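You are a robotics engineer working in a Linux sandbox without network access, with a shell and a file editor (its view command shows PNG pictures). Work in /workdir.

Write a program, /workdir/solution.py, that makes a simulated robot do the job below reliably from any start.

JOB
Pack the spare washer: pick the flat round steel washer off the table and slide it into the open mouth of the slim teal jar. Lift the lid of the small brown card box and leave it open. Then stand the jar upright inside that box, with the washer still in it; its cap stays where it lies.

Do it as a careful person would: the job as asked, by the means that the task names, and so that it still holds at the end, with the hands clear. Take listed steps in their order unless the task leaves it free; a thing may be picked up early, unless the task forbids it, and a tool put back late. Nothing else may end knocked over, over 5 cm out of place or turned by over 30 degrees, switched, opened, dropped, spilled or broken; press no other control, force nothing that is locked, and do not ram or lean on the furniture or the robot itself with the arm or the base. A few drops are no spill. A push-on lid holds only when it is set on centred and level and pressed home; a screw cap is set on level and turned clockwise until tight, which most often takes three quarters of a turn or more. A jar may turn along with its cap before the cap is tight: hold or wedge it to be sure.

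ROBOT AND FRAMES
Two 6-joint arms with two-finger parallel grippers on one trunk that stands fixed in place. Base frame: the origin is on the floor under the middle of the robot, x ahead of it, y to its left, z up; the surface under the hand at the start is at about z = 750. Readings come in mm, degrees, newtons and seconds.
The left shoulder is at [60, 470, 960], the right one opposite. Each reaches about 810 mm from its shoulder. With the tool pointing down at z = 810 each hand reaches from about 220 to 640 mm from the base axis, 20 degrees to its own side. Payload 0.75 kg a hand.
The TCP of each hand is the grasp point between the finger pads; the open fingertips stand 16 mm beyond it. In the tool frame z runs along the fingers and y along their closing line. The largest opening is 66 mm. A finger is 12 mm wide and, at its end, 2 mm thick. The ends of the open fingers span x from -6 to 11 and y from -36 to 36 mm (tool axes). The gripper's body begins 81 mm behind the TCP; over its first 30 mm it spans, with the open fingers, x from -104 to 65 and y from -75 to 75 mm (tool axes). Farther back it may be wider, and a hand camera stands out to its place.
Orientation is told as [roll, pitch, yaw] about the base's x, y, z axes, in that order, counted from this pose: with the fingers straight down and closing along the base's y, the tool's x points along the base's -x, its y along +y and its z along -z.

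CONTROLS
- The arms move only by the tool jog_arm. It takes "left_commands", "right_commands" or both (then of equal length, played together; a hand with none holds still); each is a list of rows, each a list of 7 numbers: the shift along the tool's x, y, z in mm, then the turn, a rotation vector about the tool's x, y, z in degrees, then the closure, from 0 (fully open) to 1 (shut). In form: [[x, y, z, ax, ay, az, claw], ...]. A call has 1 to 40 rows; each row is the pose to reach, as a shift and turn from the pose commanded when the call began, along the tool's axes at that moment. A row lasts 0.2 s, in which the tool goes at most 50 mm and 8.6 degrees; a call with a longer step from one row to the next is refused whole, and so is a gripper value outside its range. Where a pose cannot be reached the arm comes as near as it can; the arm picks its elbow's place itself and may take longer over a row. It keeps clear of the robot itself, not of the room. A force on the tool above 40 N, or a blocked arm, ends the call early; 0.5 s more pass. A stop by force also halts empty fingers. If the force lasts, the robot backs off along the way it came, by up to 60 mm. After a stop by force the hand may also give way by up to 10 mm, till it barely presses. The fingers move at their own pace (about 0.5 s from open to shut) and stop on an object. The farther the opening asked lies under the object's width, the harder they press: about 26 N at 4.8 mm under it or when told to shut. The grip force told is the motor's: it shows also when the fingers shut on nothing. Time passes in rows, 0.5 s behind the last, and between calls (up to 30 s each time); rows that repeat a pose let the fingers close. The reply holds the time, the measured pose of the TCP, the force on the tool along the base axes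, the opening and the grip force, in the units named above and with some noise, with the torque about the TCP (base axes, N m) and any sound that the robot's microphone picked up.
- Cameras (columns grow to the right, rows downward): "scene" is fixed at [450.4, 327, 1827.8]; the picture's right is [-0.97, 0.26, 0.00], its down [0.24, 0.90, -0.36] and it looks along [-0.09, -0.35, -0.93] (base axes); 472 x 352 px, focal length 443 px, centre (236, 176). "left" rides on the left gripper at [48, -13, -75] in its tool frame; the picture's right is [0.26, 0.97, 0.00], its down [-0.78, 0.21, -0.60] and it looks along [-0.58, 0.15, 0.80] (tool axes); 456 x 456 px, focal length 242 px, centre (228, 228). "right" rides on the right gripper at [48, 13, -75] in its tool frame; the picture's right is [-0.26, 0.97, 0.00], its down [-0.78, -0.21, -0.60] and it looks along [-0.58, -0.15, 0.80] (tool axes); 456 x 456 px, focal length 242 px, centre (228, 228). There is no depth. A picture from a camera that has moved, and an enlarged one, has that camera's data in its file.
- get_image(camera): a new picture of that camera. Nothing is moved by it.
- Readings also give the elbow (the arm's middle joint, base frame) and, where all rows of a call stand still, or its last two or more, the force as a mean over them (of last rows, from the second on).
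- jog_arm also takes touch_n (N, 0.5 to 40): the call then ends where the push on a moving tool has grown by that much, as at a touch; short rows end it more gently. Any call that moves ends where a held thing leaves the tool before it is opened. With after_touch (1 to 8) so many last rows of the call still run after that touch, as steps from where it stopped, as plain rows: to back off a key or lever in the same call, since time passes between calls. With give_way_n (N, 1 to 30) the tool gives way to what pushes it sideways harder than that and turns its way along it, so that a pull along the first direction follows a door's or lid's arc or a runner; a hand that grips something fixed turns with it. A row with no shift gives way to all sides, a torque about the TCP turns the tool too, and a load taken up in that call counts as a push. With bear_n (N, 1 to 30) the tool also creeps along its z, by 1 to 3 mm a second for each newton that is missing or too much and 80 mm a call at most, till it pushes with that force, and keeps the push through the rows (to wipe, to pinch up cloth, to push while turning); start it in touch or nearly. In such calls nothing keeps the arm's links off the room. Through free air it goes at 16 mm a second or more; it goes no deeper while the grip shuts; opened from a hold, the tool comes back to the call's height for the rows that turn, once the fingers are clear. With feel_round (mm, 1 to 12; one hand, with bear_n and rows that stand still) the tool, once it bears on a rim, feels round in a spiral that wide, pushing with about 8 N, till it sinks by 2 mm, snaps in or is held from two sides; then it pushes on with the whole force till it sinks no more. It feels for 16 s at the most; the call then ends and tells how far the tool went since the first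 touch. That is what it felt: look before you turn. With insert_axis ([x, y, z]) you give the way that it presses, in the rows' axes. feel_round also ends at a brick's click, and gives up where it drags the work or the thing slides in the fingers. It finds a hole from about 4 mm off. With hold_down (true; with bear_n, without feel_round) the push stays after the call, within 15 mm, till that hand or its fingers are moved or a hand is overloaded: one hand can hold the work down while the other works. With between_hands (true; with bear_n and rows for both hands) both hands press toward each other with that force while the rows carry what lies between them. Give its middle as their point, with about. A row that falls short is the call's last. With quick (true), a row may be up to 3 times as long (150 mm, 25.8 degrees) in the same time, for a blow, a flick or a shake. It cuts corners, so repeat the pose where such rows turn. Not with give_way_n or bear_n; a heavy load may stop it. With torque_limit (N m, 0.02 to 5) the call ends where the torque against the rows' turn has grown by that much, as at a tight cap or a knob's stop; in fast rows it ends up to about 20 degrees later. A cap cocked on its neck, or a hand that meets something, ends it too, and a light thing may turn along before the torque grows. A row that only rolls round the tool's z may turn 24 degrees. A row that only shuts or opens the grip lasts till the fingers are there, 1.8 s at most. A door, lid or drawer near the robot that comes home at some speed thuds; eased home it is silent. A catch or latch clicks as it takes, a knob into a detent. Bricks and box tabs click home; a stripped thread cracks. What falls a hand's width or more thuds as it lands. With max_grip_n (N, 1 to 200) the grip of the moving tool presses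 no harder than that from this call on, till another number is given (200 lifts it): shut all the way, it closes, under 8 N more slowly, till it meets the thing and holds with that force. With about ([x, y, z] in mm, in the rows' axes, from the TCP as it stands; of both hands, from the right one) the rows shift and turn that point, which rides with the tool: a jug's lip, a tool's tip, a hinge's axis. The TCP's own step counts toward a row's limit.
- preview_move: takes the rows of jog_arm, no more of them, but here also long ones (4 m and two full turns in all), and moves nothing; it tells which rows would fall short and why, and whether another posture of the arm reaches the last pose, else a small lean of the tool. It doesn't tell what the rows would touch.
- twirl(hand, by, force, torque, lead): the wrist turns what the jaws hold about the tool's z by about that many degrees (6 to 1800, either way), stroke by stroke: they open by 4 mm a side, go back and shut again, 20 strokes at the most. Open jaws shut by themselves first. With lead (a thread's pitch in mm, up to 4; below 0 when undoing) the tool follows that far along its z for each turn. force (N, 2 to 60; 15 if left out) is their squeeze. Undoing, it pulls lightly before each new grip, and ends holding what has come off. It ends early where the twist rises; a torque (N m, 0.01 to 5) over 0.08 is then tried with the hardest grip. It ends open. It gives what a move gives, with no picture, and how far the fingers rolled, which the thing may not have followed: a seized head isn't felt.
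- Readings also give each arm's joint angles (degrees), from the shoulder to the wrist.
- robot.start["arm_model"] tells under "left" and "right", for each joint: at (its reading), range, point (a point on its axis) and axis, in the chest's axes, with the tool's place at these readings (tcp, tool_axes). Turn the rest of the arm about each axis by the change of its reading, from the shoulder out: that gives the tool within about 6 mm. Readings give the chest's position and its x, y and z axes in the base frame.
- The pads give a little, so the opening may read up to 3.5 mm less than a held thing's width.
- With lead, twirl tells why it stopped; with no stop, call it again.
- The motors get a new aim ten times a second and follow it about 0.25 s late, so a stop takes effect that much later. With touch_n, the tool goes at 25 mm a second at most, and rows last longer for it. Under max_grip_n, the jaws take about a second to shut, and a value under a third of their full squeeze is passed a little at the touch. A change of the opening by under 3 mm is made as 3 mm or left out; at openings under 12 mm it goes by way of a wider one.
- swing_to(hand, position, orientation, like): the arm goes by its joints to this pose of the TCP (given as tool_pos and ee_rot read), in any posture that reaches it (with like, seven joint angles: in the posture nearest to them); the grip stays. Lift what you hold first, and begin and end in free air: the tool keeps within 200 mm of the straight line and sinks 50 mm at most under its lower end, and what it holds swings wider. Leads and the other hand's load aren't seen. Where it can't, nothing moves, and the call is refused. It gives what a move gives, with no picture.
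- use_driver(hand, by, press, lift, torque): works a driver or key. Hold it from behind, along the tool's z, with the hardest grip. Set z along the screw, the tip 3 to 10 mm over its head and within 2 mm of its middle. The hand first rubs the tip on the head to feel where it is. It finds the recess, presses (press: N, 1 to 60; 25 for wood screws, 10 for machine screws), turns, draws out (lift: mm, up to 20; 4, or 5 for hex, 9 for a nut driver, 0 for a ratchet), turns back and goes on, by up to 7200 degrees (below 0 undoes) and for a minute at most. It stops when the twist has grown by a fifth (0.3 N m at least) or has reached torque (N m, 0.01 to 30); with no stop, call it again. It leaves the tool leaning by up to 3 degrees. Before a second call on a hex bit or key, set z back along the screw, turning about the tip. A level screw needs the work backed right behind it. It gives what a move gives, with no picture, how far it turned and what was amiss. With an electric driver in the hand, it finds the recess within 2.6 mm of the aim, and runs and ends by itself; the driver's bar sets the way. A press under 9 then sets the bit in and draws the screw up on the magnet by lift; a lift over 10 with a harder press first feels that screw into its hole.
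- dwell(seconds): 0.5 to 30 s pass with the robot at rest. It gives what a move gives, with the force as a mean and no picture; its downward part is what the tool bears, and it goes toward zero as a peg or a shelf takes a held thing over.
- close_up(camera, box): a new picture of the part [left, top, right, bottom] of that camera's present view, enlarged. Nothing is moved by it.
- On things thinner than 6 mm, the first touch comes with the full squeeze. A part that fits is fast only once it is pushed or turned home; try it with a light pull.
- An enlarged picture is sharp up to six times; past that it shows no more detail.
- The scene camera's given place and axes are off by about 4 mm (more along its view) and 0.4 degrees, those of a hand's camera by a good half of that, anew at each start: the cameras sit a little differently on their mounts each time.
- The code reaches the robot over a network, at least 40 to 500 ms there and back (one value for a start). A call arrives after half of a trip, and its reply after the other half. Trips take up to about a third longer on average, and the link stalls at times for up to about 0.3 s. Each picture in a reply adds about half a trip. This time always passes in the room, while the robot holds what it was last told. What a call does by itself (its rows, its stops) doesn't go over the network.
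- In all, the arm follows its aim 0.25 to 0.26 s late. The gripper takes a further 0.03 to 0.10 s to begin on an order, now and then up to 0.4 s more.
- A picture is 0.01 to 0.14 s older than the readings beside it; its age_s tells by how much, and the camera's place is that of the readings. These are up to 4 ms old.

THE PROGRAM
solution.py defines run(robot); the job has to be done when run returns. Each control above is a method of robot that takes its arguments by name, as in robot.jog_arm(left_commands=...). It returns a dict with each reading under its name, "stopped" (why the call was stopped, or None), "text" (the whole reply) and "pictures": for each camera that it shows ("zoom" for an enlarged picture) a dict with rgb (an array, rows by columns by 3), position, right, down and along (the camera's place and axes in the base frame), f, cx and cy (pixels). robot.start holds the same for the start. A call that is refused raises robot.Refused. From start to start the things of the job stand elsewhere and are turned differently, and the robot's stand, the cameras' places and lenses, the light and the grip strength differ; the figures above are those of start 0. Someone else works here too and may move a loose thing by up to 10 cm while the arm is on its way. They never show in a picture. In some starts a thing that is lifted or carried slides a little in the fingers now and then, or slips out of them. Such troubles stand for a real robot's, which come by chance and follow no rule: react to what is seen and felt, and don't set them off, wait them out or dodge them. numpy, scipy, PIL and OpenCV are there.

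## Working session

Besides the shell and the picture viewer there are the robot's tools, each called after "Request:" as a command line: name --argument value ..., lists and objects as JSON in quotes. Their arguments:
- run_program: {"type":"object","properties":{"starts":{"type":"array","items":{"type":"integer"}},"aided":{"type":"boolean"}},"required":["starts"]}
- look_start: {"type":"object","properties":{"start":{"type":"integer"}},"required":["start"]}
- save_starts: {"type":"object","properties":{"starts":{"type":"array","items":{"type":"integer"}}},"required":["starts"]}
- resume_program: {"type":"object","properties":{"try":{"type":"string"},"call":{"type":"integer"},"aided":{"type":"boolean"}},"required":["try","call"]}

Start 0 reads:
time_s: 0.0
left_tool_pos: [297.0, 193.7, 1131.2]
left_ee_rot: [0.6, 0.4, -0.1]
left_contact_force: [-1.2, -0.7, 0.9]
left_wrist_torque: [-0.04, 0.0, 0.01]
left_opening: 66.0
left_grip_force: 0.1
left_joint angles: [49.4, 3.2, 0.0, 72.4, 0.0, 105.2, 49.2]
left_elbow: [109.9, 412.0, 1256.0]
right_tool_pos: [283.4, -65.2, 1130.1]
right_ee_rot: [-0.7, 0.3, 0.0]
right_contact_force: [0.1, -0.4, -0.1]
right_wrist_torque: [-0.04, -0.01, -0.02]
right_opening: 66.0
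right_grip_force: 0.1
right_joint angles: [61.1, 29.2, 0.0, 33.7, 0.0, 118.0, 61.1]
right_elbow: [155.9, -295.8, 1193.1]
chest position: [0.1, -0.0, 959.9]
chest axes: [[1.0, 0.0, 0.0], [0.0, 1.0, 0.0], [0.0, 0.0, 1.0]]
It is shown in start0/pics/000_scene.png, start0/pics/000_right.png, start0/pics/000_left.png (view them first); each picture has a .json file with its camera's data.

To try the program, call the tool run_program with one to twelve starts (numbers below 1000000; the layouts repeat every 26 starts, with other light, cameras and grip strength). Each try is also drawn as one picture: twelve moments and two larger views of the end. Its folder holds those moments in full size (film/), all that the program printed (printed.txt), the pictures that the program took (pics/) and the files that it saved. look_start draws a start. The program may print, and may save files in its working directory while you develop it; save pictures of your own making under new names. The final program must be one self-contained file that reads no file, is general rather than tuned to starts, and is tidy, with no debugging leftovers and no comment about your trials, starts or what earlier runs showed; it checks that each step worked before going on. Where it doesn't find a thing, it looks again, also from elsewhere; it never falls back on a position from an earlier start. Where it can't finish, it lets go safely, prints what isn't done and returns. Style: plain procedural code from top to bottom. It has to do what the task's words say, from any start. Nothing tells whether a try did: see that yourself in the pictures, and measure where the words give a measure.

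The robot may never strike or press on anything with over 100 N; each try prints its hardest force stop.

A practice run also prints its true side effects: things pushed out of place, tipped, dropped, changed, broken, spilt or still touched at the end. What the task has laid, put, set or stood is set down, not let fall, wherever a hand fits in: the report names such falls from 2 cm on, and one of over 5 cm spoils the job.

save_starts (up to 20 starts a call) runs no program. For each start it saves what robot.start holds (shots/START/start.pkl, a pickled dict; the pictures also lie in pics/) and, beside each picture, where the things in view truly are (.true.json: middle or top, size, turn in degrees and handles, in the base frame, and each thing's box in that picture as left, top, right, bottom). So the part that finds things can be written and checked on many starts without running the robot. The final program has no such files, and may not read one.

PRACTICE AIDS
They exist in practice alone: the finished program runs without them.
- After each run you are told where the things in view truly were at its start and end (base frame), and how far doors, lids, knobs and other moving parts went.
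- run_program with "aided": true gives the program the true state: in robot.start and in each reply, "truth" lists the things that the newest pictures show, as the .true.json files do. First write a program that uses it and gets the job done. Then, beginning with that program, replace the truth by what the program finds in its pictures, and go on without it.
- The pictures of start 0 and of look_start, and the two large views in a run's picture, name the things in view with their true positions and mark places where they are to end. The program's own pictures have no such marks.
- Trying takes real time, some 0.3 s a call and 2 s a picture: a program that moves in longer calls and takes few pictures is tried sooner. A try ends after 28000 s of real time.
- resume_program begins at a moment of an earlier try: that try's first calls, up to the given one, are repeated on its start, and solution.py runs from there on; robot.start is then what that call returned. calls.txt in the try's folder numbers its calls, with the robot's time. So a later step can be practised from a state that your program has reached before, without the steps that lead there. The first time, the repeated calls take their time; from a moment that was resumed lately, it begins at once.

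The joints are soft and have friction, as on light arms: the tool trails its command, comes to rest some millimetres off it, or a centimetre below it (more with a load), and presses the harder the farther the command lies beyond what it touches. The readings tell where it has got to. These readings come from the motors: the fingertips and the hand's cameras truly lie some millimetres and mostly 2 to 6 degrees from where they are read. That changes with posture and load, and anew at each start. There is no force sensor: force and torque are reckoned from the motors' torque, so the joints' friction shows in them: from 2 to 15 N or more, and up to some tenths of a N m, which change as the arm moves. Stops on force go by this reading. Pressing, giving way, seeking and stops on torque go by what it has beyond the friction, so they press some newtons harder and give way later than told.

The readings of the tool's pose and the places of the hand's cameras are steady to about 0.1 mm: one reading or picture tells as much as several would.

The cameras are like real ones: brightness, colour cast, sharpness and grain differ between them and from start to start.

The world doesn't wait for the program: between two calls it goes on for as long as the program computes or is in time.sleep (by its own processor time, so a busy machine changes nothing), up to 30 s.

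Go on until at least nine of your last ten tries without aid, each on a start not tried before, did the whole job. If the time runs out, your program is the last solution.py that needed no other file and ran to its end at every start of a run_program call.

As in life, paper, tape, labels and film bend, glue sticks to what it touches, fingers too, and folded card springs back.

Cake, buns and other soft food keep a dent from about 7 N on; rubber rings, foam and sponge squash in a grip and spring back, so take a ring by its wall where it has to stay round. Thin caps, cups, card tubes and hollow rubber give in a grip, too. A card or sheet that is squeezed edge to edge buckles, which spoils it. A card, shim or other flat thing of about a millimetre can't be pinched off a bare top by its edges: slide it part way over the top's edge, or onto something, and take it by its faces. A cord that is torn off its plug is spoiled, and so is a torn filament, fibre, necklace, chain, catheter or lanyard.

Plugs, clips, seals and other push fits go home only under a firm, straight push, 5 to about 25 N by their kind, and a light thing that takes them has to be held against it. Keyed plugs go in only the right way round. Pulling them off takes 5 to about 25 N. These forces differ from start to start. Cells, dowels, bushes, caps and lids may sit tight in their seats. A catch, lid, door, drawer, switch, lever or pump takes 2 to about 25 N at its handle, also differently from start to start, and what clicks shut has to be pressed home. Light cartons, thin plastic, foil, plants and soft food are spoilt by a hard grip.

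```bash
cd /workdir; ls -laR . | head -50; nproc; free -g; python3 -c "import numpy, scipy, cv2, PIL; print(numpy.__version__, scipy.__version__, cv2.__version__, PIL.__version__)"; python3 --version
```

```text
.:
total 16
drwxr-xr-x  4 agent agent 4096 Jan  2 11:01 .
drwxr-xr-x 22 root  root  4096 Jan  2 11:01 ..
drwxr-xr-x  2 agent agent 4096 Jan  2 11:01 pics
drwxr-xr-x  3 agent agent 4096 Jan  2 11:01 start0

./pics:
total 8
drwxr-xr-x 2 agent agent 4096 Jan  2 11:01 .
drwxr-xr-x 4 agent agent 4096 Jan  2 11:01 ..

./start0:
total 12
drwxr-xr-x 3 agent agent 4096 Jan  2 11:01 .
drwxr-xr-x 4 agent agent 4096 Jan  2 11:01 ..
drwxr-xr-x 2 agent agent 4096 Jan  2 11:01 pics

./start0/pics:
total 732
drwxr-xr-x 2 agent agent   4096 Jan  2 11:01 .
drwxr-xr-x 3 agent agent   4096 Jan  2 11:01 ..
-rw-r--r-- 1 agent agent    193 Jan  1  1970 000_left.json
-rw-r--r-- 1 agent agent 237160 Jan  1  1970 000_left.png
-rw-r--r-- 1 agent agent    198 Jan  1  1970 000_right.json
-rw-r--r-- 1 agent agent 254738 Jan  1  1970 000_right.png
-rw-r--r-- 1 agent agent    196 Jan  1  1970 000_scene.json
-rw-r--r-- 1 agent agent 232635 Jan  1  1970 000_scene.png
2
               total        used        free      shared  buff/cache   available
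Mem:               3           0           3           0           0           3
Swap:              0           0           0
2.3.5 1.16.1 4.12.0 12.3.0
Python 3.13.15
```

View /workdir/start0/pics/000_scene.png

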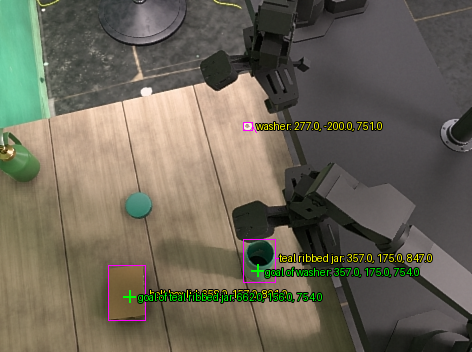

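View /workdir/start0/pics/000_right.png

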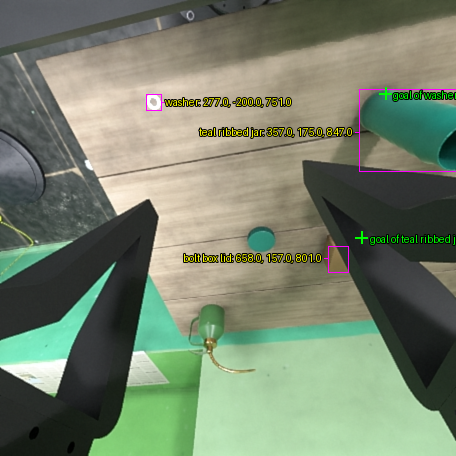

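View /workdir/start0/pics/000_left.png

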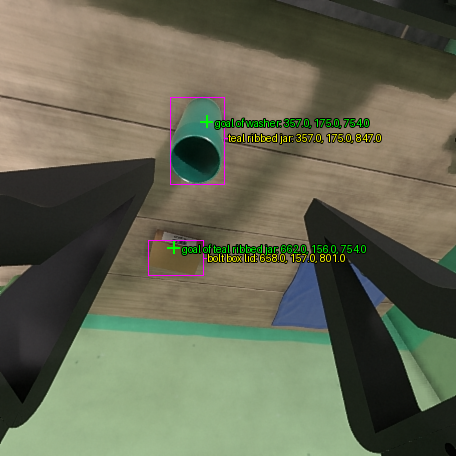

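Request:
save_starts --starts '[0,1,2,3,4,5,6,7,8,9,10,11,12,13,14,15,16,17,18,19]'

```text
shots/0: start.pkl, pics/000_scene.true.json, pics/000_right.true.json, pics/000_left.true.json
shots/1: start.pkl, pics/000_scene.true.json, pics/000_right.true.json, pics/000_left.true.json
shots/2: start.pkl, pics/000_scene.true.json, pics/000_right.true.json, pics/000_left.true.json
shots/3: start.pkl, pics/000_scene.true.json, pics/000_right.true.json, pics/000_left.true.json
shots/4: start.pkl, pics/000_scene.true.json, pics/000_right.true.json, pics/000_left.true.json
shots/5: start.pkl, pics/000_scene.true.json, pics/000_right.true.json, pics/000_left.true.json
shots/6: start.pkl, pics/000_scene.true.json, pics/000_right.true.json, pics/000_left.true.json
shots/7: start.pkl, pics/000_scene.true.json, pics/000_right.true.json, pics/000_left.true.json
shots/8: start.pkl, pics/000_scene.true.json, pics/000_right.true.json, pics/000_left.true.json
shots/9: start.pkl, pics/000_scene.true.json, pics/000_right.true.json, pics/000_left.true.json
shots/10: start.pkl, pics/000_scene.true.json, pics/000_right.true.json, pics/000_left.true.json
shots/11: start.pkl, pics/000_scene.true.json, pics/000_right.true.json, pics/000_left.true.json
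shots/12: start.pkl, pics/000_scene.true.json, pics/000_right.true.json, pics/000_left.true.json
shots/13: start.pkl, pics/000_scene.true.json, pics/000_right.true.json, pics/000_left.true.json
shots/14: start.pkl, pics/000_scene.true.json, pics/000_right.true.json, pics/000_left.true.json
shots/15: start.pkl, pics/000_scene.true.json, pics/000_right.true.json, pics/000_left.true.json
shots/16: start.pkl, pics/000_scene.true.json, pics/000_right.true.json, pics/000_left.true.json
shots/17: start.pkl, pics/000_scene.true.json, pics/000_right.true.json, pics/000_left.true.json
shots/18: start.pkl, pics/000_scene.true.json, pics/000_right.true.json, pics/000_left.true.json
shots/19: start.pkl, pics/000_scene.true.json, pics/000_right.true.json, pics/000_left.true.json
```

```bash
cd /workdir; cat start0/pics/*.json; ls shots shots/0 shots/0/* pics | head -120
```

```text
{"position": [250.2, 180.0, 1206.3], "right": [-0.253, 0.9674, 0.0103], "down": [0.7808, 0.198, 0.5926], "along": [0.5712, 0.158, -0.8054], "f": 242.5, "cx": 228.0, "cy": 228.0, "age_s": 0.025}{"position": [235.3, -52.8, 1205.2], "right": [0.2573, 0.9663, -0.0146], "down": [0.7788, -0.1984, 0.5951], "along": [0.5721, -0.1645, -0.8035], "f": 242.5, "cx": 228.0, "cy": 228.0, "age_s": 0.032}{"position": [450.4, 327.0, 1827.8], "right": [-0.9667, 0.2561, 0.0], "down": [0.2388, 0.9014, -0.3611], "along": [-0.0925, -0.3491, -0.9325], "f": 443.2, "cx": 236.0, "cy": 176.0, "age_s": 0.097}shots/0/start.pkl

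pics:

shots:
0
1
10
11
12
13
14
15
16
17
18
19
2
3
4
5
6
7
8
9

shots/0:
pics
start.pkl

shots/0/pics:
000_left.json
000_left.png
000_left.true.json
000_right.json
000_right.png
000_right.true.json
000_scene.json
000_scene.png
000_scene.true.json
```

Request:
save_starts --starts '[20,21,22,23,24,25,26,27,28,29,30,31,32,33,34,35,36,37,38,39]'

```text
shots/20: start.pkl, pics/000_scene.true.json, pics/000_right.true.json, pics/000_left.true.json
shots/21: start.pkl, pics/000_scene.true.json, pics/000_right.true.json, pics/000_left.true.json
shots/22: start.pkl, pics/000_scene.true.json, pics/000_right.true.json, pics/000_left.true.json
shots/23: start.pkl, pics/000_scene.true.json, pics/000_right.true.json, pics/000_left.true.json
shots/24: start.pkl, pics/000_scene.true.json, pics/000_right.true.json, pics/000_left.true.json
shots/25: start.pkl, pics/000_scene.true.json, pics/000_right.true.json, pics/000_left.true.json
shots/26: start.pkl, pics/000_scene.true.json, pics/000_right.true.json, pics/000_left.true.json
shots/27: start.pkl, pics/000_scene.true.json, pics/000_right.true.json, pics/000_left.true.json
shots/28: start.pkl, pics/000_scene.true.json, pics/000_right.true.json, pics/000_left.true.json
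shots/29: start.pkl, pics/000_scene.true.json, pics/000_right.true.json, pics/000_left.true.json
shots/30: start.pkl, pics/000_scene.true.json, pics/000_right.true.json, pics/000_left.true.json
shots/31: start.pkl, pics/000_scene.true.json, pics/000_right.true.json, pics/000_left.true.json
shots/32: start.pkl, pics/000_scene.true.json, pics/000_right.true.json, pics/000_left.true.json
shots/33: start.pkl, pics/000_scene.true.json, pics/000_right.true.json, pics/000_left.true.json
shots/34: start.pkl, pics/000_scene.true.json, pics/000_right.true.json, pics/000_left.true.json
shots/35: start.pkl, pics/000_scene.true.json, pics/000_right.true.json, pics/000_left.true.json
shots/36: start.pkl, pics/000_scene.true.json, pics/000_right.true.json, pics/000_left.true.json
shots/37: start.pkl, pics/000_scene.true.json, pics/000_right.true.json, pics/000_left.true.json
shots/38: start.pkl, pics/000_scene.true.json, pics/000_right.true.json, pics/000_left.true.json
shots/39: start.pkl, pics/000_scene.true.json, pics/000_right.true.json, pics/000_left.true.json
```

```bash
cd /workdir; cat shots/0/pics/*.true.json; echo; python3 -c "
import pickle
d=pickle.load(open('shots/0/start.pkl','rb'))
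for k,v in d.items():
    if k=='pictures':
        for c,p in v.items(): print(c,{a:(b if a!='rgb' else b.shape) for a,b in p.items()})
    else: print(k,':',v)
"
```

```text
{"time_s": 0.0, "things": [{"name": "washer", "centre": [277.0, -200.0, 751.0], "size": [24.0, 24.0, 3.0], "yaw": -108.0, "tilt": 0, "foot_top_z": [750.0, 753.0]}, {"name": "teal jar", "top": [357.0, 175.0, 754.0], "size": [44.0, 44.0], "yaw": 87.0}, {"name": "bolt box lid", "centre": [658.0, 157.0, 801.0], "handles": [[621.0, 161.0, 801.0]], "moves": "turns", "axis": [0.13, 0.99, 0.0], "pivot": [698.0, 151.0, 800.0], "now": -0.0, "shut_open": [0.0, 130.0], "box": [148, 240, 203, 275]}, {"name": "teal ribbed jar", "centre": [357.0, 175.0, 847.0], "size": [64.0, 64.0, 195.0], "yaw": 87.0, "tilt": 0, "foot_top_z": [750.0, 945.0], "box": [170, 97, 224, 184]}, {"name": "spares box", "top": [662.0, 156.0, 754.0], "size": [106.0, 66.0], "yaw": -98.0}]}{"time_s": 0.0, "things": [{"name": "washer", "centre": [277.0, -200.0, 751.0], "size": [24.0, 24.0, 3.0], "yaw": -108.0, "tilt": 0, "foot_top_z": [750.0, 753.0], "box": [146, 94, 161, 110]}, {"name": "teal jar", "top": [357.0, 175.0, 754.0], "size": [44.0, 44.0], "yaw": 87.0}, {"name": "bolt box lid", "centre": [658.0, 157.0, 801.0], "handles": [[621.0, 161.0, 801.0]], "moves": "turns", "axis": [0.13, 0.99, 0.0], "pivot": [698.0, 151.0, 800.0], "now": -0.0, "shut_open": [0.0, 130.0], "box": [328, 246, 348, 272]}, {"name": "teal ribbed jar", "centre": [357.0, 175.0, 847.0], "size": [64.0, 64.0, 195.0], "yaw": 87.0, "tilt": 0, "foot_top_z": [750.0, 945.0], "box": [359, 89, 456, 171]}, {"name": "spares box", "top": [662.0, 156.0, 754.0], "size": [106.0, 66.0], "yaw": -98.0}]}{"time_s": 0.0, "things": [{"name": "washer", "centre": [277.0, -200.0, 751.0], "size":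 [24.0, 24.0, 3.0], "yaw": -108.0, "tilt": 0, "foot_top_z": [750.0, 753.0], "box": [243, 122, 252, 130]}, {"name": "teal jar", "top": [357.0, 175.0, 754.0], "size": [44.0, 44.0], "yaw": 87.0}, {"name": "bolt box lid", "centre": [658.0, 157.0, 801.0], "handles": [[621.0, 161.0, 801.0]], "moves": "turns", "axis": [0.13, 0.99, 0.0], "pivot": [698.0, 151.0, 800.0], "now": -0.0, "shut_open": [0.0, 130.0], "box": [108, 265, 145, 320]}, {"name": "teal ribbed jar", "centre": [357.0, 175.0, 847.0], "size": [64.0, 64.0, 195.0], "yaw": 87.0, "tilt": 0, "foot_top_z": [750.0, 945.0], "box": [243, 239, 275, 282]}, {"name": "spares box", "top": [662.0, 156.0, 754.0], "size": [106.0, 66.0], "yaw": -98.0}]}
stopped : None
text : time_s: 0.0
left_tool_pos: [297.0, 193.7, 1131.2]
left_ee_rot: [0.6, 0.4, -0.1]
left_contact_force: [-1.2, -0.7, 0.9]
left_wrist_torque: [-0.04, 0.0, 0.01]
left_opening: 66.0
left_grip_force: 0.1
left_joint angles: [49.4, 3.2, 0.0, 72.4, 0.0, 105.2, 49.2]
left_elbow: [109.9, 412.0, 1256.0]
right_tool_pos: [283.4, -65.2, 1130.1]
right_ee_rot: [-0.7, 0.3, 0.0]
right_contact_force: [0.1, -0.4, -0.1]
right_wrist_torque: [-0.04, -0.01, -0.02]
right_opening: 66.0
right_grip_force: 0.1
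right_joint angles: [61.1, 29.2, 0.0, 33.7, 0.0, 118.0, 61.1]
right_elbow: [155.9, -295.8, 1193.1]
chest position: [0.1, -0.0, 959.9]
chest axes: [[1.0, 0.0, 0.0], [0.0, 1.0, 0.0], [0.0, 0.0, 1.0]]
time_s : 0.0
left_tool_pos : [297.0, 193.7, 1131.2]
left_ee_rot : [0.6, 0.4, -0.1]
left_contact_force : [-1.2, -0.7, 0.9]
left_wrist_torque : [-0.04, 0.0, 0.01]
left_opening : 66.0
left_grip_force : 0.1
left_joint angles : [49.4, 3.2, 0.0, 72.4, 0.0, 105.2, 49.2]
left_elbow : [109.9, 412.0, 1256.0]
right_tool_pos : [283.4, -65.2, 1130.1]
right_ee_rot : [-0.7, 0.3, 0.0]
right_contact_force : [0.1, -0.4, -0.1]
right_wrist_torque : [-0.04, -0.01, -0.02]
right_opening : 66.0
right_grip_force : 0.1
right_joint angles : [61.1, 29.2, 0.0, 33.7, 0.0, 118.0, 61.1]
right_elbow : [155.9, -295.8, 1193.1]
chest position : [0.1, -0.0, 959.9]
chest axes : [[1.0, 0.0, 0.0], [0.0, 1.0, 0.0], [0.0, 0.0, 1.0]]
scene {'position': array([ 450.4,  327. , 1827.8]), 'right': array([-0.9667,  0.2561,  0.    ]), 'down': array([ 0.2388,  0.9014, -0.3611]), 'along': array([-0.0925, -0.3491, -0.9325]), 'f': 443.2, 'cx': 236.0, 'cy': 176.0, 'age_s': 0.097, 'rgb': (352, 472, 3)}
right {'position': array([ 235.3,  -52.8, 1205.2]), 'right': array([ 0.2573,  0.9663, -0.0146]), 'down': array([ 0.7788, -0.1984,  0.5951]), 'along': array([ 0.5721, -0.1645, -0.8035]), 'f': 242.5, 'cx': 228.0, 'cy': 228.0, 'age_s': 0.032, 'rgb': (456, 456, 3)}
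left {'position': array([ 250.2,  180. , 1206.3]), 'right': array([-0.253 ,  0.9674,  0.0103]), 'down': array([0.7808, 0.198 , 0.5926]), 'along': array([ 0.5712,  0.158 , -0.8054]), 'f': 242.5, 'cx': 228.0, 'cy': 228.0, 'age_s': 0.025, 'rgb': (456, 456, 3)}
arm_model : {'left': {'at': [49.38, 3.19, 0.0, 72.36, 0.01, 105.19, 49.24], 'range': [[-175.0, 175.0], [-104.0, 70.0], [0.0, 0.0], [2.0, 178.0], [-175.0, 175.0], [-105.0, 126.0], [-175.0, 175.0]], 'point': [[60.0, 470.0, -48.1], [60.0, 470.0, 0.0], [60.0, 470.0, 0.0], [109.6, 412.2, 296.2], [235.7, 265.2, 346.1], [298.7, 191.7, 371.1], [297.8, 192.7, 266.3]], 'axis': [[0.0, 0.0, -1.0], [0.759, 0.6511, 0.0], [0.0, 0.0, 0.0], [0.759, 0.6511, 0.0], [-0.6305, 0.735, -0.2495], [0.759, 0.651, -0.0001], [0.0086, -0.0098, 0.9999]], 'slides': [False, False, False, False, False, False, False], 'tcp': [297.1, 193.7, 171.3], 'tool_axes': [[-1.0, 0.0016, 0.0078], [0.0016, 1.0, 0.0098], [-0.0078, 0.0098, -0.9999]]}, 'right': {'at': [61.12, 29.18, 0.0, 33.69, -0.01, 117.96, 61.07], 'range': [[-175.0, 175.0], [-104.0, 70.0], [0.0, 0.0], [2.0, 178.0], [-175.0, 175.0], [-105.0, 126.0], [-175.0, 175.0]], 'point': [[60.0, -470.0, -48.0], [60.0, -470.0, 0.0], [60.0, -470.0, 0.0], [155.8, -296.4, 232.9], [241.7, -140.6, 324.1], [284.7, -62.6, 369.7], [284.0, -64.0, 265.0]], 'axis': [[0.0, 0.0, 1.0], [-0.8756, 0.483, 0.0], [0.0, 0.0, 0.0], [-0.8756, 0.483, 0.0], [0.4299, 0.7792, 0.4561], [-0.8756, 0.4831, -0.0002], [-0.0068, -0.0127, -0.9999]], 'slides': [False, False, False, False, False, False, False], 'tcp': [283.4, -65.2, 170.0], 'tool_axes': [[-1.0, 0.0002, 0.006], [0.0001, 0.9999, -0.0127], [-0.006, -0.0127, -0.9999]]}}
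```

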